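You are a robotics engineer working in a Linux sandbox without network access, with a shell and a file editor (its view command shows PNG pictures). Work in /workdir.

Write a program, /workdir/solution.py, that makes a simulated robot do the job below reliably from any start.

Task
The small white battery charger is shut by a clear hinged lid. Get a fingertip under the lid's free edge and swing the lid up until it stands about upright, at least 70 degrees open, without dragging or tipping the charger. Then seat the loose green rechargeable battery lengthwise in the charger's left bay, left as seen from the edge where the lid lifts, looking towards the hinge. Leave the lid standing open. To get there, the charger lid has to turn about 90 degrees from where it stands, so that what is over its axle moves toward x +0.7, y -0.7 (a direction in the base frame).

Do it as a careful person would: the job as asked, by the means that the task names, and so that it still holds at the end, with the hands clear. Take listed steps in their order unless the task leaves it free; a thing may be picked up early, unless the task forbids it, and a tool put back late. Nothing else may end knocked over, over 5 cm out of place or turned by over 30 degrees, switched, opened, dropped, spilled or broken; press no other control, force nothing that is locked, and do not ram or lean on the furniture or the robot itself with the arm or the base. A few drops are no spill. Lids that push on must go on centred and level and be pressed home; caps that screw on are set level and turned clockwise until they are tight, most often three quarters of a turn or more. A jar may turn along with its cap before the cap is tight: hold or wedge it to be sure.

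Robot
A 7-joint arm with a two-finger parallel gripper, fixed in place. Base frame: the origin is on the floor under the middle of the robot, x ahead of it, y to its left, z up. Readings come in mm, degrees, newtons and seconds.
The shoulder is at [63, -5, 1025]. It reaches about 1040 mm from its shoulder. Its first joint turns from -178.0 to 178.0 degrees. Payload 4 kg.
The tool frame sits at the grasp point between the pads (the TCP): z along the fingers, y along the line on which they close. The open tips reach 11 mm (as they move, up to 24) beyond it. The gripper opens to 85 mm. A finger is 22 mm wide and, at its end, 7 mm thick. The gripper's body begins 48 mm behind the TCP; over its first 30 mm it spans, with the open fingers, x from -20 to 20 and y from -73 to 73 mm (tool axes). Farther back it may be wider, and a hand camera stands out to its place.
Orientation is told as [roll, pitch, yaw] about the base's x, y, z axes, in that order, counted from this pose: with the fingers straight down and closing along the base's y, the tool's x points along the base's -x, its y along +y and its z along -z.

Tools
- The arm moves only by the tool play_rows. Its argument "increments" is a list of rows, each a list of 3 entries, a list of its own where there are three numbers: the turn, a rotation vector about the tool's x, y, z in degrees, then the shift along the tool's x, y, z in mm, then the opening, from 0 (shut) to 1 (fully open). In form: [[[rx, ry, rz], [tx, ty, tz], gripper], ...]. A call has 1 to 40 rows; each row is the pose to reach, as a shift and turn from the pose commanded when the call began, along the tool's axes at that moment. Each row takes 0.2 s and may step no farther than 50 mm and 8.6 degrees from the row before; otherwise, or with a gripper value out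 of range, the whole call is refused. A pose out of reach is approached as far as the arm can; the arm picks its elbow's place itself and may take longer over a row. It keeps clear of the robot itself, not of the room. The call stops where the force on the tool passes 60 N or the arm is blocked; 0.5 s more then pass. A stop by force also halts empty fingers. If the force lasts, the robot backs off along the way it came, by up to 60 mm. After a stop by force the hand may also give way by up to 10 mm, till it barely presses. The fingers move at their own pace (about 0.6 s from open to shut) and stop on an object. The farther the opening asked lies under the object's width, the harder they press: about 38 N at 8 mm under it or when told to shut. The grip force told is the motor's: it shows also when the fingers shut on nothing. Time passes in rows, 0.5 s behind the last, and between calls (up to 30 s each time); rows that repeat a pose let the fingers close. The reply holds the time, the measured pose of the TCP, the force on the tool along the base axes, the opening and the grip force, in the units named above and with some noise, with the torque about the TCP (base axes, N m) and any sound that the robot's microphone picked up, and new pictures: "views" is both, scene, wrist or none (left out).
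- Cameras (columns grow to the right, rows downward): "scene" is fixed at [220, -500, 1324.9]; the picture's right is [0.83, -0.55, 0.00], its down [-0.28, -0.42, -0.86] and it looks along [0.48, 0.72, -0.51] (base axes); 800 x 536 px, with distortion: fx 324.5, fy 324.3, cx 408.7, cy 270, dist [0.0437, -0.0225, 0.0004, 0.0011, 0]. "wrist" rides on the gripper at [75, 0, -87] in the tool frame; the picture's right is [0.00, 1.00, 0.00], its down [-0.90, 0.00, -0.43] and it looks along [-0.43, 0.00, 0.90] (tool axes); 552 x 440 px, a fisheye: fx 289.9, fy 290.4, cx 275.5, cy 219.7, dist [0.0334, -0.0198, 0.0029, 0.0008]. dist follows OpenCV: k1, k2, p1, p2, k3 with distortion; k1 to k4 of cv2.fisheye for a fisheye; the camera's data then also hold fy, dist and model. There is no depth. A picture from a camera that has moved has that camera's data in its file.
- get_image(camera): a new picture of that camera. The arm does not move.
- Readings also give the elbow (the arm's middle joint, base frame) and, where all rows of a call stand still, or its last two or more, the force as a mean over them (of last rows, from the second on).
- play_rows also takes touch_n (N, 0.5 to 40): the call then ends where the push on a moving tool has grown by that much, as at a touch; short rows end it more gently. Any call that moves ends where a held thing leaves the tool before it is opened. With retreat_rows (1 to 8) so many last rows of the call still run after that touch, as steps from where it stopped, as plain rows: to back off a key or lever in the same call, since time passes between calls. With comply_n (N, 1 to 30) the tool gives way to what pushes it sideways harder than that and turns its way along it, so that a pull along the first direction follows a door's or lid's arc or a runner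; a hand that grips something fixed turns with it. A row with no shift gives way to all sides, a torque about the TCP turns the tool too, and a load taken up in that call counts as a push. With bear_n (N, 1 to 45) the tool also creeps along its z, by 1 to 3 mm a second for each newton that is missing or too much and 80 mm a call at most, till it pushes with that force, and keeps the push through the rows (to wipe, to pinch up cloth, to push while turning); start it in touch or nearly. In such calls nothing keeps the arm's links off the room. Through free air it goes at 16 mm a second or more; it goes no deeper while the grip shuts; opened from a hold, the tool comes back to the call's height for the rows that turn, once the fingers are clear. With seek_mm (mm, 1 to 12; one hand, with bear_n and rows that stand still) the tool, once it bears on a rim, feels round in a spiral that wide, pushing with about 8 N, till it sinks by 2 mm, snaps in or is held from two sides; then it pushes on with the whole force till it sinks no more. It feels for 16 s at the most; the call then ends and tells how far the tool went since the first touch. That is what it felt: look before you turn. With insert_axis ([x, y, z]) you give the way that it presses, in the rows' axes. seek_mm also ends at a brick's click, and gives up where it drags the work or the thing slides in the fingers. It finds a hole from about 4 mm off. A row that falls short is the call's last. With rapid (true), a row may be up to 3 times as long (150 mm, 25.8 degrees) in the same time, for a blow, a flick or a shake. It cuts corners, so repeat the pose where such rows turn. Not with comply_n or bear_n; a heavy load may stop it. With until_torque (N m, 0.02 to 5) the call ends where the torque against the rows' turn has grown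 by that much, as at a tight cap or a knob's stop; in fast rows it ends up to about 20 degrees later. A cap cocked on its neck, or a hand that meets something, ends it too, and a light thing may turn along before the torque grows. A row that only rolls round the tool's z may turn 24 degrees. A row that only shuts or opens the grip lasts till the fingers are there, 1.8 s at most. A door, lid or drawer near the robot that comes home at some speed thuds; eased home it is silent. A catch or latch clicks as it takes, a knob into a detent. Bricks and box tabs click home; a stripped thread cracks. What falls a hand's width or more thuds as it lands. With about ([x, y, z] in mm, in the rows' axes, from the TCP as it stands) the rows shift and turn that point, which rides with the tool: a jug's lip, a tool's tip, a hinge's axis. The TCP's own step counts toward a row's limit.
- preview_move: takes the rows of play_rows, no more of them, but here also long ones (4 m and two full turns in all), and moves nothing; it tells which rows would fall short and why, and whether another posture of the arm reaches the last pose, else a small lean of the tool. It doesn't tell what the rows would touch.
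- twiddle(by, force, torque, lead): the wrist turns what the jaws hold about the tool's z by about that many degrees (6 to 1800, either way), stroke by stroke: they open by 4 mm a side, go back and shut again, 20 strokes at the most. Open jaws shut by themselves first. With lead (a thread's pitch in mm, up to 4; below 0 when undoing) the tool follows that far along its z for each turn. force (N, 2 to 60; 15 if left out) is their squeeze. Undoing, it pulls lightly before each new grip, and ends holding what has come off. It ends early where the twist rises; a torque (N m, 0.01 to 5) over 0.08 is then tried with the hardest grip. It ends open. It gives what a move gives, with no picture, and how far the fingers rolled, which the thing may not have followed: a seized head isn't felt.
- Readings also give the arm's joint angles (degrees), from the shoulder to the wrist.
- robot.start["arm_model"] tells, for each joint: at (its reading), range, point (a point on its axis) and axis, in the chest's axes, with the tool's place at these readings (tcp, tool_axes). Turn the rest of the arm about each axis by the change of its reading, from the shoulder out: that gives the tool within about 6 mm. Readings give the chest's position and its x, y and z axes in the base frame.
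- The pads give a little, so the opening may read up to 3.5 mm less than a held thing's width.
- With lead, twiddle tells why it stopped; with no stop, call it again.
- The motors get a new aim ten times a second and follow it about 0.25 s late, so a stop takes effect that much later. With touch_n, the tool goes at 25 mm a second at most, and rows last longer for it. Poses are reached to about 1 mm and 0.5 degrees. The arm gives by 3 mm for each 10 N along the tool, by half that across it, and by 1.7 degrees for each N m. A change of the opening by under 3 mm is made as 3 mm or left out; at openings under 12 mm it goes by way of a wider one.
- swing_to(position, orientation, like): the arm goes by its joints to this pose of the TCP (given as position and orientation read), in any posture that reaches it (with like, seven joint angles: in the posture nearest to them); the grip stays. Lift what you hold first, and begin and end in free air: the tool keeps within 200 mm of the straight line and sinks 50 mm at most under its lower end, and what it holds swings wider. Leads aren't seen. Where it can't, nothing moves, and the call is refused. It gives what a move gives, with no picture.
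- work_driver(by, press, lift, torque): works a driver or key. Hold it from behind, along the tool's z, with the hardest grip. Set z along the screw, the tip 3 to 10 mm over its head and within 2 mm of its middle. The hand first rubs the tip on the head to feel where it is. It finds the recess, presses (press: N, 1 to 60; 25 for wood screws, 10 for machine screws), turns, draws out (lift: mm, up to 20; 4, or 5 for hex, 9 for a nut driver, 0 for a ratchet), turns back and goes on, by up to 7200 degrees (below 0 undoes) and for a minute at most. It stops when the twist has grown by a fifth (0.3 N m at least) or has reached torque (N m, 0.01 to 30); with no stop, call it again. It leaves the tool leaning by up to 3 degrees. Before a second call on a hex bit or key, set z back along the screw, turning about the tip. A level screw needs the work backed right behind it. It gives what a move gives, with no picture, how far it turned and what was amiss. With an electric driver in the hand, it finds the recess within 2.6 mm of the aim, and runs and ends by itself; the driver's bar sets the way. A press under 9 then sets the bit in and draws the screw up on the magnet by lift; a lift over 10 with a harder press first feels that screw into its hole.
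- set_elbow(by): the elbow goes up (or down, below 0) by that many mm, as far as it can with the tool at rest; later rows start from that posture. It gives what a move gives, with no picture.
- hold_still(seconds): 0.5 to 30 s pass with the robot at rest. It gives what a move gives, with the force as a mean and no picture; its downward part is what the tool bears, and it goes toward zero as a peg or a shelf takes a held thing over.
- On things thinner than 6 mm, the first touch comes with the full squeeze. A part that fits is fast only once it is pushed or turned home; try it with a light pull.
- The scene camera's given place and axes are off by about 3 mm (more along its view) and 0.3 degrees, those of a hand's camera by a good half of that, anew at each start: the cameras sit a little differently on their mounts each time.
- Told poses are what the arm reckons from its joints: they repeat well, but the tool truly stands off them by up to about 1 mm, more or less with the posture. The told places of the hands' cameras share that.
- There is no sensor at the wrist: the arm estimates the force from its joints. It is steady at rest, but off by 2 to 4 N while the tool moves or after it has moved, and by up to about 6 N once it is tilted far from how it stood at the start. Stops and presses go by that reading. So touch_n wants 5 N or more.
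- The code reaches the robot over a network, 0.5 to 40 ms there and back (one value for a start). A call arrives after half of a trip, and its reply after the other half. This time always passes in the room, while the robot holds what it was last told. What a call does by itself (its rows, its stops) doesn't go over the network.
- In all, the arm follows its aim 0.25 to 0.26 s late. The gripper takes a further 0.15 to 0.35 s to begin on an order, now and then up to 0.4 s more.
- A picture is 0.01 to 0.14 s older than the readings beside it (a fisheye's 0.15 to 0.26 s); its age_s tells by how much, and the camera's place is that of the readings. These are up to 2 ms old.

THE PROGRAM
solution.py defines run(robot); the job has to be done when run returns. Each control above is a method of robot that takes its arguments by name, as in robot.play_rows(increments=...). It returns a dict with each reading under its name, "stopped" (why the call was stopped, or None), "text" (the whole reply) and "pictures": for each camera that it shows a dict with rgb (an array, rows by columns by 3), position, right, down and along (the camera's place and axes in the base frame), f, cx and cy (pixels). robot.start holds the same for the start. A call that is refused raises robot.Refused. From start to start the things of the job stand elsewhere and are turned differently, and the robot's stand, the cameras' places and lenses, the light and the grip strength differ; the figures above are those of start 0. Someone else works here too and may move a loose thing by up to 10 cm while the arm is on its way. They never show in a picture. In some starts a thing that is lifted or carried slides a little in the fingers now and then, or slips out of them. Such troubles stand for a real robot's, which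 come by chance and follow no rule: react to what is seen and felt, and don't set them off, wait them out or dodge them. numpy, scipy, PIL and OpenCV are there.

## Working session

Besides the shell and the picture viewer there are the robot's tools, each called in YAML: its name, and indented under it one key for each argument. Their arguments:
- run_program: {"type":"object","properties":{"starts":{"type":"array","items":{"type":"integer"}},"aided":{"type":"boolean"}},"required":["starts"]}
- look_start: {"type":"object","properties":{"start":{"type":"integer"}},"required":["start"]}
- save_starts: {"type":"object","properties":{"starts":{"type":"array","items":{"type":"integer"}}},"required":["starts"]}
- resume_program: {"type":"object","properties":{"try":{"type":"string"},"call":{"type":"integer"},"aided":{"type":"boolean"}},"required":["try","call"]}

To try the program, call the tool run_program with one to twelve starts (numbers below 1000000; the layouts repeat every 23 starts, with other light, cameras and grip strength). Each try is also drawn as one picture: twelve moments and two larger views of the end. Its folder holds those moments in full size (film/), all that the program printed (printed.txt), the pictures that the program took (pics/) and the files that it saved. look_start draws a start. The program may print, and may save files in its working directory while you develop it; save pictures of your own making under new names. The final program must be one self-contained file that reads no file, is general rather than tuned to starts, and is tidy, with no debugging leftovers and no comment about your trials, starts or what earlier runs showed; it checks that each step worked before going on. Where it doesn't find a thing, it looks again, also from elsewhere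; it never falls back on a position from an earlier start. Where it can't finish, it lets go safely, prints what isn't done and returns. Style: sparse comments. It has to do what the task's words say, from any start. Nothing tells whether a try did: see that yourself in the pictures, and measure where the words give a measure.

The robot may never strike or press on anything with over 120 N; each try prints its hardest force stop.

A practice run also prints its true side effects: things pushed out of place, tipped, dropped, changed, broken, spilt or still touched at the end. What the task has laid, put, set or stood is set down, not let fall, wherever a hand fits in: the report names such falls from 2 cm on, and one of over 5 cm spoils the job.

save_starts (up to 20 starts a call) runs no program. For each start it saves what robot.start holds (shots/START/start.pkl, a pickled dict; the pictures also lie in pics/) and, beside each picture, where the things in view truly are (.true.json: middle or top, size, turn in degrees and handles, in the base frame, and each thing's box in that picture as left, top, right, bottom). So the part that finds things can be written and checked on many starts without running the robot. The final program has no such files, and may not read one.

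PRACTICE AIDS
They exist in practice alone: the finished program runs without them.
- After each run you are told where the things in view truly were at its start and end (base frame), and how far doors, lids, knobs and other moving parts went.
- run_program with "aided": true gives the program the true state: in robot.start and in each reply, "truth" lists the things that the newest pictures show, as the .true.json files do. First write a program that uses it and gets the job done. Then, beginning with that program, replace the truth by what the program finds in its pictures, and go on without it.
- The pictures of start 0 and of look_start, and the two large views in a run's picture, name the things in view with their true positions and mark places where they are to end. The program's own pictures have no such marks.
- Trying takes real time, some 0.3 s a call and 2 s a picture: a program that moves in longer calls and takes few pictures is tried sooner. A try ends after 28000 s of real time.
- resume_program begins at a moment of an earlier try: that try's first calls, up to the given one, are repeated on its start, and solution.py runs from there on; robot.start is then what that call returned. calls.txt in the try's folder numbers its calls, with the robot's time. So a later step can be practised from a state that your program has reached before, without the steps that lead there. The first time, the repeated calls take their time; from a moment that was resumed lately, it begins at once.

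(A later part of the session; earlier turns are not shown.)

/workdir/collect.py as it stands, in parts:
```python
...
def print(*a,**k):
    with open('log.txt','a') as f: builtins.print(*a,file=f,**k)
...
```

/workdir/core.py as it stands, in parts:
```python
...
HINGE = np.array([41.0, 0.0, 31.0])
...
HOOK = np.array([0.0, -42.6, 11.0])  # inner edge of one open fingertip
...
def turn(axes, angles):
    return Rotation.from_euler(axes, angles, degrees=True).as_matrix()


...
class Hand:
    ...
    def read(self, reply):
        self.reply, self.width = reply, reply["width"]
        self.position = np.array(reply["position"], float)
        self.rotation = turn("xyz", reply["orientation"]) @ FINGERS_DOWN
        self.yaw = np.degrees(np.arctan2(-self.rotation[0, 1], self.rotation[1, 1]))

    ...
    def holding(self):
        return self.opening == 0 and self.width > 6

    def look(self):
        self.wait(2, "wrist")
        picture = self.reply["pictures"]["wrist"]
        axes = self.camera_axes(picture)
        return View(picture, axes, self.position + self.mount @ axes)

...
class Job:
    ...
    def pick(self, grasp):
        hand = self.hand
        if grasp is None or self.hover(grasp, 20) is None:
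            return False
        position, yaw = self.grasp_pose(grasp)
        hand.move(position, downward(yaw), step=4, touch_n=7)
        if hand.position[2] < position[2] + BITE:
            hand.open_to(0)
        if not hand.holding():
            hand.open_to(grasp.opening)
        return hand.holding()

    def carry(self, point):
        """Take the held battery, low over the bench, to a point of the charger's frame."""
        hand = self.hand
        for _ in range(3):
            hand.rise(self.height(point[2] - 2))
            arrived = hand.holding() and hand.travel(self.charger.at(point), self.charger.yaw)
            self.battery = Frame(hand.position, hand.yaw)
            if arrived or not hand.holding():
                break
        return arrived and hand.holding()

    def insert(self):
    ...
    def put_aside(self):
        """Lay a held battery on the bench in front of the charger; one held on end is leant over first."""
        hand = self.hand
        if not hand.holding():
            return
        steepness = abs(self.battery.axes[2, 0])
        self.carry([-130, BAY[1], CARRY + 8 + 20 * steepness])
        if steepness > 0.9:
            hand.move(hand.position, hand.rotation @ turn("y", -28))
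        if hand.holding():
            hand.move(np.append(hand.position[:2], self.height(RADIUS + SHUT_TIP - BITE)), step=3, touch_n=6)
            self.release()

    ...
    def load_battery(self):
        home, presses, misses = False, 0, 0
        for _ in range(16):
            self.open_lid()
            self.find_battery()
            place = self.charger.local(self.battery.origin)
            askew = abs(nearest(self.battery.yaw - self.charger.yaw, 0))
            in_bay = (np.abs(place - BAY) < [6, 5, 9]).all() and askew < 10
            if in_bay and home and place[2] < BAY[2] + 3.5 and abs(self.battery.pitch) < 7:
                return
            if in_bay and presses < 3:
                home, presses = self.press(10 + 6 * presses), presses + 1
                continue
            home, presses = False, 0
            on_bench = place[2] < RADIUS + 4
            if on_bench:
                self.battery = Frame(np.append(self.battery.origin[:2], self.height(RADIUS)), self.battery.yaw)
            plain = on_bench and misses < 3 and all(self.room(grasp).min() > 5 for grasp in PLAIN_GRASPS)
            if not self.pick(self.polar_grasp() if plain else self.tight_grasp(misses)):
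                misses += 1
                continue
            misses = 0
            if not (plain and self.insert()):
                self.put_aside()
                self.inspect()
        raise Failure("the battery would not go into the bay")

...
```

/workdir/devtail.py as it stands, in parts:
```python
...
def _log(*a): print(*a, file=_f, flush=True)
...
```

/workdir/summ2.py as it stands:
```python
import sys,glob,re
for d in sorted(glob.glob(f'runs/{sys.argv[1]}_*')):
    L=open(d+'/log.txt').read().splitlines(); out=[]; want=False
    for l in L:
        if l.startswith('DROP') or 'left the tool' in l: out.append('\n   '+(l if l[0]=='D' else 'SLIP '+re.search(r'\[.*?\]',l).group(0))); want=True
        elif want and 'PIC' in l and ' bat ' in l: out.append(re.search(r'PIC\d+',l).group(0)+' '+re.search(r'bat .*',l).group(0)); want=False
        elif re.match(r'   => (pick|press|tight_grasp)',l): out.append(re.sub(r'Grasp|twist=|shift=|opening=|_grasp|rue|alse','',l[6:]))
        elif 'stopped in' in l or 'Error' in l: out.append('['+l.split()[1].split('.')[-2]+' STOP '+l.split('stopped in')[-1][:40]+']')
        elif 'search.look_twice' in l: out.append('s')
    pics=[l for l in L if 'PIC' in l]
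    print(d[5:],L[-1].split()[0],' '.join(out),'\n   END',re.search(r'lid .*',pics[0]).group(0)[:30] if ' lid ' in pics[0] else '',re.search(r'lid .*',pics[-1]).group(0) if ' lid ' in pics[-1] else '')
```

```bash
cd /workdir && python summ2.py 016
```

```text
016_start218 434 s s s s pick T 
   DROP at -33 PIC18 bat [-34.7   2.1  29. ] yaw -51.0 tilt 67 tight (0, 0) pick T pick F pick T 
   DROP at -18 PIC33 bat [-9.9 15.6 30. ] yaw -44.0 tilt 69 tight (0, 0) pick T [put_aside STOP  row 15: the force on the tool changed b] pick T 
   DROP at -25 PIC45 bat [-25.5  -1.4  29. ] yaw -45.0 tilt 0 tight (0, 0) pick T [put_aside STOP  row 14: the force on the tool changed b] pick T 
   SLIP [ 5.4 17.6 57.8] PIC58 bat [ 5.6 17.  27. ] yaw -45.0 tilt 11 [press STOP  row 17: the force on the tool changed b] press T 
   END lid -0.0 piv [711.0, -82.0] ba lid 95.7 piv [712.0, -82.0] bat [ 5.6 17.  21. ] yaw -45.0 tilt 8
016_start219 428 s s s s pick T 
   DROP at -41 PIC18 bat [-41.    7.1  29. ] yaw -69.0 tilt 0 tight (0, 0) pick T pick T 
   DROP at -29 PIC30 bat [-29.    7.8  29. ] yaw -51.0 tilt 23 tight (0, 0) pick T [put_aside STOP  row 15: the force on the tool changed b] pick T 
   DROP at -39 PIC42 bat [-40.3   6.4  29. ] yaw -54.0 tilt 90 tight (0, 0) pick T pick T [press STOP  row 16: the force on the tool changed b] press T 
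   END lid -0.0 piv [711.0, -153.0] b lid 96.9 piv [712.0, -153.0] bat [ 5.6 17.  21. ] yaw -46.0 tilt 90
016_start220 341 s s s s pick T 
   SLIP [-104.5   27.4   57. ] PIC18 bat [-142.8   38.2    7. ] yaw -65.0 tilt 97 pick T 
   SLIP [-89.5  17.8  57.3] PIC25 bat [-91.9  18.4   7. ] yaw -49.0 tilt 95 pick T 
   DROP at -41 PIC32 bat [-67.9  18.4  18. ] yaw -44.0 tilt 128 tight (0, 0) pick T [put_aside STOP  row 15: the force on the tool changed b] pick T press T 
   END lid -0.0 piv [676.0, -117.0] b lid 96.5 piv [677.0, -118.0] bat [ 4.9 17.7 21. ] yaw -45.0 tilt 135
016_start221 453 s s s s pick F pick T 
   DROP at -1 PIC21 bat [-4.3 12.7 26. ] yaw -27.0 tilt 169 tight (0, 0) pick T [put_aside STOP  row 15: the force on the tool changed b] pick T 
   DROP at -31 PIC33 bat [-36.8  19.8  32. ] yaw -46.0 tilt 167 tight (0, 0) pick T [put_aside STOP  row 15: the force on the tool changed b] pick T 
   DROP at -11 PIC45 bat [-9.2 12.  26. ] yaw -24.0 tilt 140 tight (0, 0) pick T [put_aside STOP  row 14: the force on the tool changed b] pick T [press STOP  row 16: the force on the tool changed b] press T 
   END lid -0.0 piv [711.0, -82.0] ba lid 96.7 piv [712.0, -82.0] bat [ 4.2 18.4 21. ] yaw -45.0 tilt 142
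016_start222 466 s s s s pick T 
   DROP at 7 PIC18 bat [ 4.2 -2.8 27. ] yaw -46.0 tilt 105 tight (0, 0) pick T 
   SLIP [ 6.  -1.3 63.1] PIC23 bat [ 6.4 -0.7 27. ] yaw -47.0 tilt 91 tight (0, 0) pick T pick F pick T 
   DROP at -4 PIC38 bat [-2.8 15.6 28. ] yaw -45.0 tilt 90 tight (0, 0) pick T [put_aside STOP  row 16: the force on the tool changed b] pick T 
   DROP at -28 PIC50 bat [-28.3   4.2  29. ] yaw -61.0 tilt 90 tight (0, 0) pick T [put_aside STOP  row 15: the force on the tool changed b] pick T press T 
   END lid -0.0 piv [711.0, -153.0] b lid 96.5 piv [712.0, -153.0] bat [ 5.6 18.4 21. ] yaw -45.0 tilt 91
016_start240 455 s s s s pick F pick T 
   DROP at -22 PIC21 bat [-19.8   7.1  29. ] yaw -44.0 tilt 4 tight (0, 0) pick T [put_aside STOP  row 14: the force on the tool changed b] pick T 
   DROP at -17 PIC33 bat [-12.   21.9  31. ] yaw -48.0 tilt 25 tight (0, 0) pick T 
   SLIP [-129.8   18.8   74.3] PIC38 bat [-151.3   14.1    7. ] yaw -44.0 tilt 27 pick T 
   DROP at 1 PIC45 bat [ 2.1 14.8 25. ] yaw -30.0 tilt 28 tight (0, 0) pick T [put_aside STOP  row 15: the force on the tool changed b] pick T press T 
   END lid -0.0 piv [747.0, -117.0] b lid 95.7 piv [748.0, -117.0] bat [ 6.4 19.1 21. ] yaw -46.0 tilt 21
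```

```bash
cd /workdir && python - <<'E'
s=open('core.py').read()
def rep(a,b):
    global s
    assert s.count(a)==1,(s.count(a),a)
    s=s.replace(a,b)
rep('CARRY + 8 + 20 * steepness','CARRY + 4 + 18 * steepness')
rep('''            if arrived or not hand.holding():
                break
        return arrived and hand.holding()
''','''            if not hand.holding():
                print("The battery slipped out of the fingers.")
                return False
            if arrived:
                return True
        return False
''')
rep('''                misses += 1
                continue
''','''                print("The battery was not picked up; looking for it again.")
                misses += 1
                continue
''')
open('core.py','w').write(s)
E
cp core.py solution.py; awk 'length>120' solution.py; python -m pyflakes solution.py 2>&1 | head; sed -n '/^class Job/,$p' solution.py | sed -n '95,140p'
```

```text
python3.13: No module named pyflakes
        hand.rise(self.height(CLEAR) - 2)
        hand.open_to(STROKE)
        hand.travel(charger.at([-50, 0, CLEAR + 10]), charger.yaw - 90)
        if hook([[-75, 0, CLEAR - 25]]) and (prise() if angle < 6 else hook(arc(95, [angle - 6]), step=15)):
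            if hook(arc(73.5, [angle - 6]) + arc(68, [angle - 6]), step=3):
                hook(arc(68, np.linspace(angle, 100, 20)), step=8)
        tip = charger.local(hand.position + hand.rotation @ HOOK)
        hook([tip + [-12, 0, 0], tip + [-45, 0, 10]], step=10)
        hand.rise(self.height(CLEAR + 40))
        hand.move(hand.position, upright)

    def find_battery(self):
        """Measure the battery from close by where it was last seen, or else after a search."""
        def battery_in(views):
            options = {"heights": (self.height(-10), self.height(55)), "pitch_play": 10}
            lying = stereo(views, battery_shape, (33, 66), **options)
            return lying or stereo(views, battery_shape, (12, 90), pitch=90, **options)

        for _ in range(4):
            if self.battery:
                on_charger = np.abs(self.charger.local(self.battery.origin)[:2]).max() < 50
                self.battery = battery_in(self.inspect() if on_charger else self.look_down(self.battery.origin))
                if self.battery:
                    return
            self.battery = self.search(battery_in)
        raise Failure("the battery was not found")

    def grasp_pose(self, grasp):
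        yaw = self.battery.yaw + grasp.twist
        tips = self.battery.origin[2] - BITE
        if self.battery.origin[2] > self.height(DECK):
            tips = max(tips, self.height(DECK + 0.7))
        return np.append(self.battery.origin[:2], tips + SHUT_TIP) + grasp.shift * downward(yaw)[:, 0], yaw

    def room(self, grasp):
        """The hand's clearance from the charger's body and from its lid."""
        position, yaw = self.grasp_pose(grasp)
        points = self.charger.local(position + hand_outline(grasp.opening) @ downward(yaw).T)
        return np.array([np.maximum(low - points, points - high).max(1).min() for low, high in (BODY, RAISED_LID)])

    def hover(self, grasp, above):
        """Look at the battery from over a grasp; None if it is no longer there."""
        hand = self.hand
        position, yaw = self.grasp_pose(grasp)
        if abs(wrap(yaw - hand.yaw)) > 15 or np.linalg.norm((position - hand.position)[:2]) > 10:
            hand.rise(self.height(CLEAR))
```

run_program:
  starts: [300,301,302,303,304,305,306,307,308,309,310,311]

```text
start 300: the program ran to its end; ended at 157 s after 80 calls; force stops 0; side effects: none; picture: runs/017_start300/film.png
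truly, at the start (base frame, mm): charger lid middle [721.0, -91.0, 772.0], turned to -0.0 degrees (shut 0.0, open 105.0); rechargeable battery middle [588.0, 96.0, 747.0], turned -29.0 degrees; first charger bay top [734.0, -79.0, 754.0], turned -135.0 degrees; long socket rail switch middle [641.0, -203.0, 784.0], turned to 12.0 degrees (shut -12.0, open 12.0); charger plug middle [694.0, -256.0, 791.0], turned -135.0 degrees; charger cord middle [729.0, -210.0, 793.0]; fan plug middle [759.0, -321.0, 791.0], turned -135.0 degrees; fan cord middle [809.0, -321.0, 811.0]; battery charger middle [718.0, -88.0, 754.0], turned -135.0 degrees; station plug middle [824.0, -386.0, 791.0], turned -135.0 degrees; fan rotor middle [867.0, -275.0, 820.0], turned to -0.0 degrees (shut 0.0, open 360.0); fan switch middle [833.0, -248.0, 755.0], turned to -12.0 degrees (shut -12.0, open 12.0); fume fan middle [867.0, -278.0, 805.0], turned -170.0 degrees
truly, at the end (base frame, mm): charger lid middle [751.0, -121.0, 808.0], turned to 96.4 degrees (shut 0.0, open 105.0); rechargeable battery middle [735.0, -80.0, 761.0], turned -45.0 degrees; first charger bay top [735.0, -80.0, 754.0], turned -135.0 degrees; battery charger middle [719.0, -89.0, 754.0], turned -135.0 degrees; charger cord middle [729.0, -210.0, 793.0]; soldering iron middle [877.0, -155.0, 776.0], turned -45.0 degrees; long socket rail switch middle [641.0, -203.0, 784.0], turned to 12.0 degrees (shut -12.0, open 12.0); charger plug middle [694.0, -256.0, 791.0], turned -135.0 degrees; iron cord middle [890.0, -77.0, 748.0]; alkaline battery middle [849.0, 64.0, 751.0], turned -45.0 degrees; iron rest middle [878.0, -157.0, 761.0], turned -135.0 degrees; alkaline battery middle [873.0, 79.0, 751.0], turned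 -45.0 degrees; fan rotor middle [867.0, -275.0, 820.0], turned to -0.0 degrees (shut 0.0, open 360.0); fan switch middle [833.0, -248.0, 755.0], turned to -12.0 degrees (shut -12.0, open 12.0); fume fan middle [867.0, -278.0, 805.0], turned -170.0 degrees; blue battery tray middle [887.0, 103.0, 751.0], turned -135.0 degrees
truly, parts that move: charger lid turns from 0 (shut) to 105 (open) degrees: -0 at the start, -0 to 96.4 on the way, 96.4 at the end; long socket rail switch turns from -12 (shut) to 12 (open) degrees: 12 at the start, 12 to 12 on the way, 12 at the end; fan rotor turns from 0 (shut) to 360 (open) degrees: -0 at the start, -0 to -0 on the way, -0 at the end; fan switch turns from -12 (shut) to 12 (open) degrees: -12 at the start, -12 to -12 on the way, -12 at the end; sprung charger contact slides from 0 (shut) to 3 (open) mm: -0 at the start, -0 to 1.2 on the way, -0 at the end
Done: the battery is seated and the lid stands 96 degrees open.

start 301: the program ran to its end; ended at 162 s after 81 calls; force stops 0; side effects: none; picture: runs/017_start301/film.png
truly, at the start (base frame, mm): charger lid middle [721.0, -91.0, 772.0], turned to -0.0 degrees (shut 0.0, open 105.0); rechargeable battery middle [737.0, 45.0, 747.0], turned 43.0 degrees; first charger bay top [734.0, -79.0, 754.0], turned -135.0 degrees; battery charger middle [718.0, -88.0, 754.0], turned -135.0 degrees; alkaline battery middle [849.0, 64.0, 751.0], turned -45.0 degrees; long socket rail switch middle [641.0, -203.0, 784.0], turned to 12.0 degrees (shut -12.0, open 12.0); alkaline battery middle [873.0, 79.0, 751.0], turned -45.0 degrees
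truly, at the end (base frame, mm): charger lid middle [750.0, -121.0, 808.0], turned to 95.7 degrees (shut 0.0, open 105.0); rechargeable battery middle [735.0, -79.0, 761.0], turned -45.0 degrees; first charger bay top [735.0, -79.0, 754.0], turned -135.0 degrees; battery charger middle [718.0, -89.0, 754.0], turned -135.0 degrees; charger cord middle [729.0, -210.0, 793.0]; soldering iron middle [877.0, -155.0, 776.0], turned -45.0 degrees; long socket rail switch middle [641.0, -203.0, 784.0], turned to 12.0 degrees (shut -12.0, open 12.0); charger plug middle [694.0, -256.0, 791.0], turned -135.0 degrees; iron cord middle [890.0, -77.0, 748.0]; alkaline battery middle [849.0, 64.0, 751.0], turned -45.0 degrees; iron rest middle [878.0, -157.0, 761.0], turned -135.0 degrees; alkaline battery middle [873.0, 79.0, 751.0], turned -45.0 degrees; fan rotor middle [867.0, -275.0, 820.0], turned to -0.0 degrees (shut 0.0, open 360.0); fan switch middle [833.0, -248.0, 755.0], turned to -12.0 degrees (shut -12.0, open 12.0); fume fan middle [867.0, -278.0, 805.0], turned -170.0 degrees; blue battery tray middle [887.0, 103.0, 751.0], turned -135.0 degrees
truly, parts that move: charger lid turns from 0 (shut) to 105 (open) degrees: -0 at the start, -0 to 95.7 on the way, 95.7 at the end; long socket rail switch turns from -12 (shut) to 12 (open) degrees: 12 at the start, 12 to 12 on the way, 12 at the end; fan switch turns from -12 (shut) to 12 (open) degrees: -12 at the start, -12 to -12 on the way, -12 at the end; fan rotor turns from 0 (shut) to 360 (open) degrees: -0 at the start, -0 to -0 on the way, -0 at the end; sprung charger contact slides from 0 (shut) to 3 (open) mm: -0 at the start, -0 to 1.2 on the way, -0 at the end; test wheel turns from 0 (shut) to 360 (open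) degrees: -0 at the start, -0 to -0 on the way, -0 at the end
Done: the battery is seated and the lid stands 96 degrees open.

start 302: the program ran to its end; ended at 190 s after 98 calls; force stops 0; side effects: none; picture: runs/017_start302/film.png
truly, at the start (base frame, mm): charger lid middle [615.0, -127.0, 772.0], turned to -0.0 degrees (shut 0.0, open 105.0); rechargeable battery middle [602.0, 38.0, 747.0], turned 142.0 degrees; first charger bay top [628.0, -114.0, 754.0], turned -135.0 degrees; long socket rail switch middle [535.0, -238.0, 784.0], turned to 12.0 degrees (shut -12.0, open 12.0); charger cord middle [623.0, -245.0, 793.0]; charger plug middle [588.0, -291.0, 791.0], turned -135.0 degrees; battery charger middle [612.0, -124.0, 754.0], turned -135.0 degrees; fan plug middle [653.0, -356.0, 791.0], turned -135.0 degrees; soldering iron middle [771.0, -190.0, 776.0], turned -45.0 degrees; fan cord middle [703.0, -357.0, 811.0]; fan rotor middle [761.0, -310.0, 820.0], turned to -0.0 degrees (shut 0.0, open 360.0); fan switch middle [727.0, -283.0, 755.0], turned to -12.0 degrees (shut -12.0, open 12.0); fume fan middle [761.0, -314.0, 805.0], turned -170.0 degrees; iron rest middle [772.0, -192.0, 761.0], turned -135.0 degrees; iron cord middle [784.0, -112.0, 748.0]; alkaline battery middle [743.0, 29.0, 751.0], turned -45.0 degrees
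truly, at the end (base frame, mm): charger lid middle [644.0, -156.0, 808.0], turned to 95.7 degrees (shut 0.0, open 105.0); rechargeable battery middle [630.0, -115.0, 761.0], turned -45.0 degrees; first charger bay top [629.0, -115.0, 754.0], turned -135.0 degrees; battery charger middle [613.0, -124.0, 754.0], turned -135.0 degrees; charger cord middle [623.0, -246.0, 793.0]; soldering iron middle [771.0, -190.0, 776.0], turned -45.0 degrees; long socket rail switch middle [535.0, -238.0, 784.0], turned to 12.0 degrees (shut -12.0, open 12.0); charger plug middle [588.0, -291.0, 791.0], turned -135.0 degrees; iron cord middle [784.0, -112.0, 748.0]; alkaline battery middle [743.0, 29.0, 751.0], turned -45.0 degrees; iron rest middle [772.0, -192.0, 761.0], turned -135.0 degrees; alkaline battery middle [766.0, 44.0, 751.0], turned -45.0 degrees; fan rotor middle [761.0, -310.0, 820.0], turned to -0.0 degrees (shut 0.0, open 360.0); fan switch middle [727.0, -283.0, 755.0], turned to -12.0 degrees (shut -12.0, open 12.0); fume fan middle [761.0, -314.0, 805.0], turned -170.0 degrees; blue battery tray middle [781.0, 67.0, 751.0], turned -135.0 degrees
truly, parts that move: charger lid turns from 0 (shut) to 105 (open) degrees: -0 at the start, -0 to 95.7 on the way, 95.7 at the end; long socket rail switch turns from -12 (shut) to 12 (open) degrees: 12 at the start, 12 to 12 on the way, 12 at the end; fan rotor turns from 0 (shut) to 360 (open) degrees: -0 at the start, -0 to -0 on the way, -0 at the end; fan switch turns from -12 (shut) to 12 (open) degrees: -12 at the start, -12 to -12 on the way, -12 at the end; test wheel turns from 0 (shut) to 360 (open) degrees: -0 at the start, -0 to -0 on the way, -0 at the end; sprung charger contact slides from 0 (shut) to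 3 (open) mm: -0 at the start, -0 to 1.7 on the way, -0 at the end
The battery was not picked up; looking for it again.
Done: the battery is seated and the lid stands 96 degrees open.

start 303: the program ran to its end; ended at 154 s after 81 calls; force stops 0; side effects: none; picture: runs/017_start303/film.png
truly, at the start (base frame, mm): charger lid middle [650.0, -162.0, 772.0], turned to -0.0 degrees (shut 0.0, open 105.0); rechargeable battery middle [518.0, 5.0, 747.0], turned -49.0 degrees; first charger bay top [663.0, -150.0, 754.0], turned -135.0 degrees; battery charger middle [647.0, -159.0, 754.0], turned -135.0 degrees; long socket rail switch middle [570.0, -273.0, 784.0], turned to 12.0 degrees (shut -12.0, open 12.0); charger cord middle [658.0, -281.0, 793.0]; alkaline battery middle [779.0, -6.0, 751.0], turned -45.0 degrees; charger plug middle [624.0, -327.0, 791.0], turned -135.0 degrees; alkaline battery middle [802.0, 8.0, 751.0], turned -45.0 degrees
truly, at the end (base frame, mm): charger lid middle [679.0, -192.0, 808.0], turned to 95.8 degrees (shut 0.0, open 105.0); rechargeable battery middle [664.0, -151.0, 761.0], turned -45.0 degrees; first charger bay top [664.0, -150.0, 754.0], turned -135.0 degrees; battery charger middle [648.0, -160.0, 754.0], turned -135.0 degrees; charger cord middle [658.0, -281.0, 793.0]; soldering iron middle [806.0, -226.0, 776.0], turned -45.0 degrees; long socket rail switch middle [570.0, -273.0, 784.0], turned to 12.0 degrees (shut -12.0, open 12.0); charger plug middle [624.0, -327.0, 791.0], turned -135.0 degrees; iron cord middle [819.0, -147.0, 748.0]; alkaline battery middle [779.0, -6.0, 751.0], turned -45.0 degrees; iron rest middle [807.0, -227.0, 761.0], turned -135.0 degrees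; alkaline battery middle [802.0, 8.0, 751.0], turned -45.0 degrees; fan rotor middle [796.0, -346.0, 820.0], turned to -0.0 degrees (shut 0.0, open 360.0); fan switch middle [763.0, -319.0, 755.0], turned to -12.0 degrees (shut -12.0, open 12.0); fume fan middle [796.0, -349.0, 805.0], turned -170.0 degrees; blue battery tray middle [817.0, 32.0, 751.0], turned -135.0 degrees
truly, parts that move: charger lid turns from 0 (shut) to 105 (open) degrees: -0 at the start, -0 to 95.8 on the way, 95.8 at the end; long socket rail switch turns from -12 (shut) to 12 (open) degrees: 12 at the start, 12 to 12 on the way, 12 at the end; test wheel turns from 0 (shut) to 360 (open) degrees: -0 at the start, -0 to -0 on the way, -0 at the end; fan switch turns from -12 (shut) to 12 (open) degrees: -12 at the start, -12 to -12 on the way, -12 at the end; fan rotor turns from 0 (shut) to 360 (open) degrees: -0 at the start, -0 to -0 on the way, -0 at the end; sprung charger contact slides from 0 (shut) to 3 (open) mm: -0 at the start, -0 to 1.2 on the way, -0 at the end
Done: the battery is seated and the lid stands 96 degrees open.

start 304: the program ran to its end; ended at 177 s after 90 calls; force stops 0; side effects: none; picture: runs/017_start304/film.png
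truly, at the start (base frame, mm): charger lid middle [685.0, -127.0, 772.0], turned to -0.0 degrees (shut 0.0, open 105.0); rechargeable battery middle [701.0, 4.0, 747.0], turned -105.0 degrees; first charger bay top [699.0, -114.0, 754.0], turned -135.0 degrees; long socket rail switch middle [606.0, -238.0, 784.0], turned to 12.0 degrees (shut -12.0, open 12.0); charger plug middle [659.0, -291.0, 791.0], turned -135.0 degrees; charger cord middle [694.0, -245.0, 793.0]; battery charger middle [682.0, -124.0, 754.0], turned -135.0 degrees; fan plug middle [724.0, -356.0, 791.0], turned -135.0 degrees
truly, at the end (base frame, mm): charger lid middle [716.0, -158.0, 808.0], turned to 96.0 degrees (shut 0.0, open 105.0); rechargeable battery middle [701.0, -116.0, 761.0], turned -46.0 degrees; first charger bay top [701.0, -116.0, 754.0], turned -136.0 degrees; battery charger middle [684.0, -125.0, 754.0], turned -136.0 degrees; charger cord middle [694.0, -246.0, 793.0]; soldering iron middle [841.0, -190.0, 776.0], turned -45.0 degrees; long socket rail switch middle [606.0, -238.0, 784.0], turned to 12.0 degrees (shut -12.0, open 12.0); charger plug middle [659.0, -291.0, 791.0], turned -135.0 degrees; iron cord middle [854.0, -112.0, 748.0]; alkaline battery middle [814.0, 29.0, 751.0], turned -45.0 degrees; iron rest middle [843.0, -192.0, 761.0], turned -135.0 degrees; alkaline battery middle [837.0, 44.0, 751.0], turned -45.0 degrees; fan rotor middle [831.0, -310.0, 820.0], turned to -0.0 degrees (shut 0.0, open 360.0); fan switch middle [798.0, -283.0, 755.0], turned to -12.0 degrees (shut -12.0, open 12.0); fume fan middle [832.0, -314.0, 805.0], turned -170.0 degrees; blue battery tray middle [852.0, 67.0, 751.0], turned -135.0 degrees
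truly, parts that move: charger lid turns from 0 (shut) to 105 (open) degrees: -0 at the start, -0 to 96 on the way, 96 at the end; long socket rail switch turns from -12 (shut) to 12 (open) degrees: 12 at the start, 12 to 12 on the way, 12 at the end; fan rotor turns from 0 (shut) to 360 (open) degrees: -0 at the start, -0 to -0 on the way, -0 at the end; fan switch turns from -12 (shut) to 12 (open) degrees: -12 at the start, -12 to -12 on the way, -12 at the end; test wheel turns from 0 (shut) to 360 (open) degrees: -0 at the start, -0 to -0 on the way, -0 at the end; sprung charger contact slides from 0 (shut) to 3 (open) mm: -0 at the start, -0 to 1.2 on the way, -0 at the end; tester plunger slides from 0 (shut) to 8 (open) mm: -0 at the start, -0 to -0 on the way, -0 at the end
The battery was not picked up; looking for it again.
Done: the battery is seated and the lid stands 96 degrees open.

start 305: the program ran to its end; ended at 210 s after 104 calls; force stops 0; side effects: none; picture: runs/017_start305/film.png
truly, at the start (base frame, mm): charger lid middle [685.0, -127.0, 772.0], turned to -0.0 degrees (shut 0.0, open 105.0); rechargeable battery middle [564.0, 59.0, 747.0], turned 28.0 degrees; first charger bay top [699.0, -114.0, 754.0], turned -135.0 degrees
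truly, at the end (base frame, mm): charger lid middle [716.0, -157.0, 808.0], turned to 95.1 degrees (shut 0.0, open 105.0); rechargeable battery middle [701.0, -116.0, 761.0], turned -46.0 degrees; first charger bay top [701.0, -116.0, 754.0], turned -136.0 degrees; battery charger middle [684.0, -125.0, 754.0], turned -136.0 degrees; charger cord middle [694.0, -246.0, 793.0]; soldering iron middle [841.0, -190.0, 776.0], turned -45.0 degrees; long socket rail switch middle [606.0, -238.0, 784.0], turned to 12.0 degrees (shut -12.0, open 12.0); charger plug middle [659.0, -291.0, 791.0], turned -135.0 degrees; iron cord middle [854.0, -112.0, 748.0]; alkaline battery middle [814.0, 29.0, 751.0], turned -45.0 degrees; iron rest middle [843.0, -192.0, 761.0], turned -135.0 degrees; alkaline battery middle [837.0, 44.0, 751.0], turned -45.0 degrees; fan rotor middle [831.0, -310.0, 820.0], turned to -0.0 degrees (shut 0.0, open 360.0); fan switch middle [798.0, -283.0, 755.0], turned to -12.0 degrees (shut -12.0, open 12.0); fume fan middle [832.0, -314.0, 805.0], turned -170.0 degrees; blue battery tray middle [852.0, 67.0, 751.0], turned -135.0 degrees
truly, parts that move: charger lid turns from 0 (shut) to 105 (open) degrees: -0 at the start, -0 to 95.2 on the way, 95.1 at the end; long socket rail switch turns from -12 (shut) to 12 (open) degrees: 12 at the start, 12 to 12 on the way, 12 at the end; fan switch turns from -12 (shut) to 12 (open) degrees: -12 at the start, -12 to -12 on the way, -12 at the end; fan rotor turns from 0 (shut) to 360 (open) degrees: -0 at the start, -0 to -0 on the way, -0 at the end; test wheel turns from 0 (shut) to 360 (open) degrees: -0 at the start, -0 to -0 on the way, -0 at the end; sprung charger contact slides from 0 (shut) to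 3 (open) mm: -0 at the start, -0 to 1.2 on the way, -0 at the end
The battery was not picked up; looking for it again.
Done: the battery is seated and the lid stands 95 degrees open.

start 306: the program ran to its end; ended at 226 s after 117 calls; force stops 0; side effects: none; picture: runs/017_start306/film.png
truly, at the start (base frame, mm): charger lid middle [685.0, -127.0, 772.0], turned to -0.0 degrees (shut 0.0, open 105.0); rechargeable battery middle [583.0, 57.0, 747.0], turned 64.0 degrees; first charger bay top [699.0, -114.0, 754.0], turned -135.0 degrees; long socket rail switch middle [606.0, -238.0, 784.0], turned to 12.0 degrees (shut -12.0, open 12.0); charger plug middle [659.0, -291.0, 791.0], turned -135.0 degrees; charger cord middle [694.0, -245.0, 793.0]; fan plug middle [724.0, -356.0, 791.0], turned -135.0 degrees; fan cord middle [774.0, -357.0, 811.0]; battery charger middle [682.0, -124.0, 754.0], turned -135.0 degrees; station plug middle [789.0, -421.0, 791.0], turned -135.0 degrees; fan rotor middle [831.0, -310.0, 820.0], turned to -0.0 degrees (shut 0.0, open 360.0)
truly, at the end (base frame, mm): charger lid middle [715.0, -156.0, 808.0], turned to 95.4 degrees (shut 0.0, open 105.0); rechargeable battery middle [699.0, -115.0, 761.0], turned -45.0 degrees; first charger bay top [699.0, -115.0, 754.0], turned -135.0 degrees; battery charger middle [683.0, -124.0, 754.0], turned -135.0 degrees; charger cord middle [694.0, -245.0, 793.0]; soldering iron middle [841.0, -190.0, 776.0], turned -45.0 degrees; long socket rail switch middle [606.0, -238.0, 784.0], turned to 12.0 degrees (shut -12.0, open 12.0); charger plug middle [659.0, -291.0, 791.0], turned -135.0 degrees; iron cord middle [854.0, -112.0, 748.0]; alkaline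 battery middle [814.0, 29.0, 751.0], turned -45.0 degrees; iron rest middle [843.0, -192.0, 761.0], turned -135.0 degrees; alkaline battery middle [837.0, 44.0, 751.0], turned -45.0 degrees; fan rotor middle [831.0, -310.0, 820.0], turned to -0.0 degrees (shut 0.0, open 360.0); fan switch middle [798.0, -283.0, 755.0], turned to -12.0 degrees (shut -12.0, open 12.0); fume fan middle [832.0, -314.0, 805.0], turned -170.0 degrees; blue battery tray middle [852.0, 67.0, 751.0], turned -135.0 degrees
truly, parts that move: charger lid turns from 0 (shut) to 105 (open) degrees: -0 at the start, -0 to 95.4 on the way, 95.4 at the end; long socket rail switch turns from -12 (shut) to 12 (open) degrees: 12 at the start, 12 to 12 on the way, 12 at the end; fan rotor turns from 0 (shut) to 360 (open) degrees: -0 at the start, -0 to -0 on the way, -0 at the end; fan switch turns from -12 (shut) to 12 (open) degrees: -12 at the start, -12 to -12 on the way, -12 at the end; test wheel turns from 0 (shut) to 360 (open) degrees: -0 at the start, -0 to -0 on the way, -0 at the end; sprung charger contact slides from 0 (shut) to 3 (open) mm: -0 at the start, -0 to 1.2 on the way, -0 at the end
The battery was not picked up; looking for it again.
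The battery slipped out of the fingers.
Done: the battery is seated and the lid stands 96 degrees open.

start 307: the program ran to its end; ended at 210 s after 106 calls; force stops 0; side effects: none; picture: runs/017_start307/film.png
truly, at the start (base frame, mm): charger lid middle [650.0, -162.0, 772.0], turned to -0.0 degrees (shut 0.0, open 105.0); rechargeable battery middle [512.0, 50.0, 747.0], turned -111.0 degrees; first charger bay top [663.0, -150.0, 754.0], turned -135.0 degrees; long socket rail switch middle [570.0, -273.0, 784.0], turned to 12.0 degrees (shut -12.0, open 12.0); charger plug middle [624.0, -327.0, 791.0], turned -135.0 degrees; charger cord middle [658.0, -280.0, 793.0]; battery charger middle [647.0, -159.0, 754.0], turned -135.0 degrees; fan plug middle [689.0, -392.0, 791.0], turned -135.0 degrees
truly, at the end (base frame, mm): charger lid middle [680.0, -192.0, 808.0], turned to 95.5 degrees (shut 0.0, open 105.0); rechargeable battery middle [666.0, -149.0, 761.0], turned -45.0 degrees; first charger bay top [664.0, -151.0, 754.0], turned -135.0 degrees; battery charger middle [648.0, -160.0, 754.0], turned -135.0 degrees; charger cord middle [659.0, -281.0, 793.0]; soldering iron middle [806.0, -226.0, 776.0], turned -45.0 degrees; long socket rail switch middle [570.0, -273.0, 784.0], turned to 12.0 degrees (shut -12.0, open 12.0); charger plug middle [624.0, -327.0, 791.0], turned -135.0 degrees; iron cord middle [819.0, -147.0, 748.0]; alkaline battery middle [779.0, -6.0, 751.0], turned -45.0 degrees; iron rest middle [807.0, -227.0, 761.0], turned -135.0 degrees; alkaline battery middle [802.0, 9.0, 751.0], turned -45.0 degrees; fan rotor middle [796.0, -345.0, 820.0], turned to -0.0 degrees (shut 0.0, open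 360.0); fan switch middle [763.0, -319.0, 755.0], turned to -12.0 degrees (shut -12.0, open 12.0); fume fan middle [796.0, -349.0, 805.0], turned -170.0 degrees; blue battery tray middle [817.0, 32.0, 751.0], turned -135.0 degrees
truly, parts that move: charger lid turns from 0 (shut) to 105 (open) degrees: -0 at the start, -0 to 95.5 on the way, 95.5 at the end; long socket rail switch turns from -12 (shut) to 12 (open) degrees: 12 at the start, 12 to 12 on the way, 12 at the end; test wheel turns from 0 (shut) to 360 (open) degrees: -0 at the start, -0 to -0 on the way, -0 at the end; fan switch turns from -12 (shut) to 12 (open) degrees: -12 at the start, -12 to -12 on the way, -12 at the end; fan rotor turns from 0 (shut) to 360 (open) degrees: -0 at the start, -0 to -0 on the way, -0 at the end; sprung charger contact slides from 0 (shut) to 3 (open) mm: -0 at the start, -0 to 1.2 on the way, -0 at the end
The battery slipped out of the fingers.
Done: the battery is seated and the lid stands 96 degrees open.

start 308: the program ran to its end; ended at 159 s after 79 calls; force stops 0; side effects: none; picture: runs/017_start308/film.png
truly, at the start (base frame, mm): charger lid middle [721.0, -91.0, 772.0], turned to -0.0 degrees (shut 0.0, open 105.0); rechargeable battery middle [699.0, 21.0, 747.0], turned -126.0 degrees; first charger bay top [734.0, -79.0, 754.0], turned -135.0 degrees; long socket rail switch middle [641.0, -203.0, 784.0], turned to 12.0 degrees (shut -12.0, open 12.0); charger plug middle [694.0, -256.0, 791.0], turned -135.0 degrees; charger cord middle [729.0, -210.0, 793.0]; fan plug middle [759.0, -321.0, 791.0], turned -135.0 degrees; fan cord middle [809.0, -321.0, 811.0]; battery charger middle [718.0, -88.0, 754.0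], turned -135.0 degrees; station plug middle [824.0, -386.0, 791.0], turned -135.0 degrees
truly, at the end (base frame, mm): charger lid middle [751.0, -122.0, 808.0], turned to 95.8 degrees (shut 0.0, open 105.0); rechargeable battery middle [735.0, -82.0, 761.0], turned -45.0 degrees; first charger bay top [736.0, -81.0, 754.0], turned -135.0 degrees; battery charger middle [719.0, -90.0, 754.0], turned -135.0 degrees; charger cord middle [729.0, -211.0, 793.0]; soldering iron middle [877.0, -155.0, 776.0], turned -45.0 degrees; long socket rail switch middle [641.0, -203.0, 784.0], turned to 12.0 degrees (shut -12.0, open 12.0); charger plug middle [694.0, -256.0, 791.0], turned -135.0 degrees; iron cord middle [890.0, -77.0, 748.0]; alkaline battery middle [849.0, 64.0, 751.0], turned -45.0 degrees; iron rest middle [878.0, -157.0, 761.0], turned -135.0 degrees; alkaline battery middle [873.0, 79.0, 751.0], turned -45.0 degrees; fan rotor middle [867.0, -275.0, 820.0], turned to -0.0 degrees (shut 0.0, open 360.0); fan switch middle [833.0, -248.0, 755.0], turned to -12.0 degrees (shut -12.0, open 12.0); fume fan middle [867.0, -278.0, 805.0], turned -170.0 degrees; blue battery tray middle [887.0, 103.0, 751.0], turned -135.0 degrees
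truly, parts that move: charger lid turns from 0 (shut) to 105 (open) degrees: -0 at the start, -0 to 95.9 on the way, 95.8 at the end; long socket rail switch turns from -12 (shut) to 12 (open) degrees: 12 at the start, 12 to 12 on the way, 12 at the end; fan switch turns from -12 (shut) to 12 (open) degrees: -12 at the start, -12 to -12 on the way, -12 at the end; fan rotor turns from 0 (shut) to 360 (open) degrees: -0 at the start, -0 to -0 on the way, -0 at the end; sprung charger contact slides from 0 (shut) to 3 (open) mm: -0 at the start, -0 to 1.2 on the way, -0 at the end; test wheel turns from 0 (shut) to 360 (open) degrees: -0 at the start, -0 to -0 on the way, -0 at the end
Done: the battery is seated and the lid stands 96 degrees open.

start 309: the program ran to its end; ended at 163 s after 82 calls; force stops 0; side effects: none; picture: runs/017_start309/film.png
truly, at the start (base frame, mm): charger lid middle [721.0, -91.0, 772.0], turned to -0.0 degrees (shut 0.0, open 105.0); rechargeable battery middle [681.0, 94.0, 747.0], turned 37.0 degrees; first charger bay top [734.0, -79.0, 754.0], turned -135.0 degrees
truly, at the end (base frame, mm): charger lid middle [751.0, -121.0, 808.0], turned to 96.3 degrees (shut 0.0, open 105.0); rechargeable battery middle [735.0, -80.0, 761.0], turned -45.0 degrees; first charger bay top [735.0, -80.0, 754.0], turned -135.0 degrees; battery charger middle [719.0, -89.0, 754.0], turned -135.0 degrees; charger cord middle [729.0, -210.0, 793.0]; soldering iron middle [877.0, -155.0, 776.0], turned -45.0 degrees; long socket rail switch middle [641.0, -203.0, 784.0], turned to 12.0 degrees (shut -12.0, open 12.0); charger plug middle [694.0, -256.0, 791.0], turned -135.0 degrees; iron cord middle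 [890.0, -76.0, 748.0]; alkaline battery middle [849.0, 65.0, 751.0], turned -45.0 degrees; iron rest middle [878.0, -156.0, 761.0], turned -135.0 degrees; alkaline battery middle [873.0, 79.0, 751.0], turned -45.0 degrees; fan rotor middle [867.0, -275.0, 820.0], turned to -0.0 degrees (shut 0.0, open 360.0); fan switch middle [833.0, -248.0, 755.0], turned to -12.0 degrees (shut -12.0, open 12.0); fume fan middle [867.0, -278.0, 805.0], turned -170.0 degrees; blue battery tray middle [887.0, 103.0, 751.0], turned -135.0 degrees
truly, parts that move: charger lid turns from 0 (shut) to 105 (open) degrees: -0 at the start, -0 to 96.3 on the way, 96.3 at the end; long socket rail switch turns from -12 (shut) to 12 (open) degrees: 12 at the start, 12 to 12 on the way, 12 at the end; fan switch turns from -12 (shut) to 12 (open) degrees: -12 at the start, -12 to -12 on the way, -12 at the end; fan rotor turns from 0 (shut) to 360 (open) degrees: -0 at the start, -0 to -0 on the way, -0 at the end; sprung charger contact slides from 0 (shut) to 3 (open) mm: -0 at the start, -0 to 1.2 on the way, -0 at the end; test wheel turns from 0 (shut) to 360 (open) degrees: -0 at the start, -0 to -0 on the way, -0 at the end
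Done: the battery is seated and the lid stands 96 degrees open.

start 310: the program ran to its end; ended at 180 s after 90 calls; force stops 0; side effects: none; picture: runs/017_start310/film.png
truly, at the start (base frame, mm): charger lid middle [685.0, -56.0, 772.0], turned to -0.0 degrees (shut 0.0, open 105.0); rechargeable battery middle [694.0, 141.0, 747.0], turned -120.0 degrees; first charger bay top [699.0, -44.0, 754.0], turned -135.0 degrees; long socket rail switch middle [606.0, -167.0, 784.0], turned to 12.0 degrees (shut -12.0, open 12.0); charger plug middle [659.0, -220.0, 791.0], turned -135.0 degrees; fan plug middle [724.0, -286.0, 791.0], turned -135.0 degrees; charger cord middle [694.0, -174.0, 793.0]
truly, at the end (base frame, mm): charger lid middle [715.0, -86.0, 808.0], turned to 96.3 degrees (shut 0.0, open 105.0); rechargeable battery middle [700.0, -45.0, 761.0], turned -45.0 degrees; first charger bay top [700.0, -45.0, 754.0], turned -135.0 degrees; battery charger middle [684.0, -54.0, 754.0], turned -135.0 degrees; charger cord middle [694.0, -175.0, 793.0]; soldering iron middle [841.0, -120.0, 776.0], turned -45.0 degrees; long socket rail switch middle [606.0, -167.0, 784.0], turned to 12.0 degrees (shut -12.0, open 12.0); charger plug middle [659.0, -220.0, 791.0], turned -135.0 degrees; iron cord middle [854.0, -41.0, 748.0]; alkaline battery middle [814.0, 100.0, 751.0], turned -45.0 degrees; iron rest middle [843.0, -121.0, 761.0], turned -135.0 degrees; alkaline battery middle [837.0, 115.0, 751.0], turned -45.0 degrees; fan rotor middle [831.0, -239.0, 820.0], turned to -0.0 degrees (shut 0.0, open 360.0); fan switch middle [798.0, -213.0, 755.0], turned to -12.0 degrees (shut -12.0, open 12.0); fume fan middle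 [832.0, -243.0, 805.0], turned -170.0 degrees; blue battery tray middle [852.0, 138.0, 751.0], turned -135.0 degrees
truly, parts that move: charger lid turns from 0 (shut) to 105 (open) degrees: -0 at the start, -0 to 96.3 on the way, 96.3 at the end; long socket rail switch turns from -12 (shut) to 12 (open) degrees: 12 at the start, 12 to 12 on the way, 12 at the end; fan rotor turns from 0 (shut) to 360 (open) degrees: -0 at the start, -0 to -0 on the way, -0 at the end; fan switch turns from -12 (shut) to 12 (open) degrees: -12 at the start, -12 to -12 on the way, -12 at the end; sprung charger contact slides from 0 (shut) to 3 (open) mm: -0 at the start, -0 to 1.2 on the way, -0 at the end; test wheel turns from 0 (shut) to 360 (open) degrees: -0 at the start, -0 to -0 on the way, -0 at the end; tester plunger slides from 0 (shut) to 8 (open) mm: -0 at the start, -0 to -0 on the way, -0 at the end
The battery was not picked up; looking for it again.
Done: the battery is seated and the lid stands 96 degrees open.

start 311: the program ran to its end; ended at 160 s after 90 calls; force stops 0; side effects: none; picture: runs/017_start311/film.png
truly, at the start (base frame, mm): charger lid middle [685.0, -127.0, 772.0], turned to -0.0 degrees (shut 0.0, open 105.0); rechargeable battery middle [577.0, 103.0, 747.0], turned -33.0 degrees; first charger bay top [699.0, -114.0, 754.0], turned -135.0 degrees
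truly, at the end (base frame, mm): charger lid middle [716.0, -156.0, 808.0], turned to 95.7 degrees (shut 0.0, open 105.0); rechargeable battery middle [699.0, -117.0, 761.0], turned -45.0 degrees; first charger bay top [701.0, -115.0, 754.0], turned -135.0 degrees; battery charger middle [684.0, -124.0, 754.0], turned -135.0 degrees; charger cord middle [694.0, -246.0, 793.0]; soldering iron middle [841.0, -190.0, 776.0], turned -45.0 degrees; long socket rail switch middle [606.0, -238.0, 784.0], turned to 12.0 degrees (shut -12.0, open 12.0); charger plug middle [659.0, -291.0, 791.0], turned -135.0 degrees; iron cord middle [854.0, -112.0, 748.0]; alkaline battery middle [814.0, 29.0, 751.0], turned -45.0 degrees; iron rest middle [843.0, -192.0, 761.0], turned -135.0 degrees; alkaline battery middle [837.0, 44.0, 751.0], turned -45.0 degrees; fan rotor middle [831.0, -310.0, 820.0], turned to -0.0 degrees (shut 0.0, open 360.0); fan switch middle [798.0, -283.0, 755.0], turned to -12.0 degrees (shut -12.0, open 12.0); fume fan middle [832.0, -314.0, 805.0], turned -170.0 degrees; blue battery tray middle [852.0, 67.0, 751.0], turned -135.0 degrees
truly, parts that move: charger lid turns from 0 (shut) to 105 (open) degrees: -0 at the start, -0 to 95.8 on the way, 95.7 at the end; long socket rail switch turns from -12 (shut) to 12 (open) degrees: 12 at the start, 12 to 12 on the way, 12 at the end; fan switch turns from -12 (shut) to 12 (open) degrees: -12 at the start, -12 to -12 on the way, -12 at the end; fan rotor turns from 0 (shut) to 360 (open) degrees: -0 at the start, -0 to -0 on the way, -0 at the end; test wheel turns from 0 (shut) to 360 (open) degrees: -0 at the start, -0 to -0 on the way, -0 at the end; sprung charger contact slides from 0 (shut) to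 3 (open) mm: -0 at the start, -0 to 1.2 on the way, -0 at the end
The battery was not picked up; looking for it again.
Done: the battery is seated and the lid stands 96 degrees open.
```

```bash
cd /workdir && cat > lidtest.py <<'E'

_T0 = {}
def _shift(hand, tag):
    hand.look(); d = []
    for n, k in (('charger lid', 'pivot'), ('first charger bay', 'top'), ('sprung charger contact', 'centre'), ('battery charger', 'centre')):
        if n in _T:
            p = np.array(_T[n][k]); e = p - _T0.setdefault(n, p)
            if np.linalg.norm(e) < 10: d.append(e)
    d = np.mean(d, 0) @ turn('z', -45)
    l = _T['charger lid']; tip = (hand.position + hand.rotation @ HOOK - l['pivot']) @ turn('z', -45)
    _log('SHIFT', tag, d[:2], l['now'], 'tip in lid', tip @ turn('y', l['now']), 'tip', tip + HINGE)
_fol = Hand.follow
def _follow(self, poses, step=40.0, **o):
    if not any(f.name == 'hook' for f in traceback.extract_stack()): return _fol(self, poses, step, **o)
    if step > 8: 
        r = _fol(self, poses, step, **o); 
        if step in (10, 20): _shift(self, f'step{step}')
        return r
    n = {2: 2, 3: 1, 4: 1, 8: 5}[step]
    for i in range(0, len(poses), n):
        r = _fol(self, poses[i:i + n], step, **o); _shift(self, f'step{step}.{i}')
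    return r
Hand.follow = _follow
E
cat core.py devtail.py lidtest.py > solution.py
```

```text
(no output)
```

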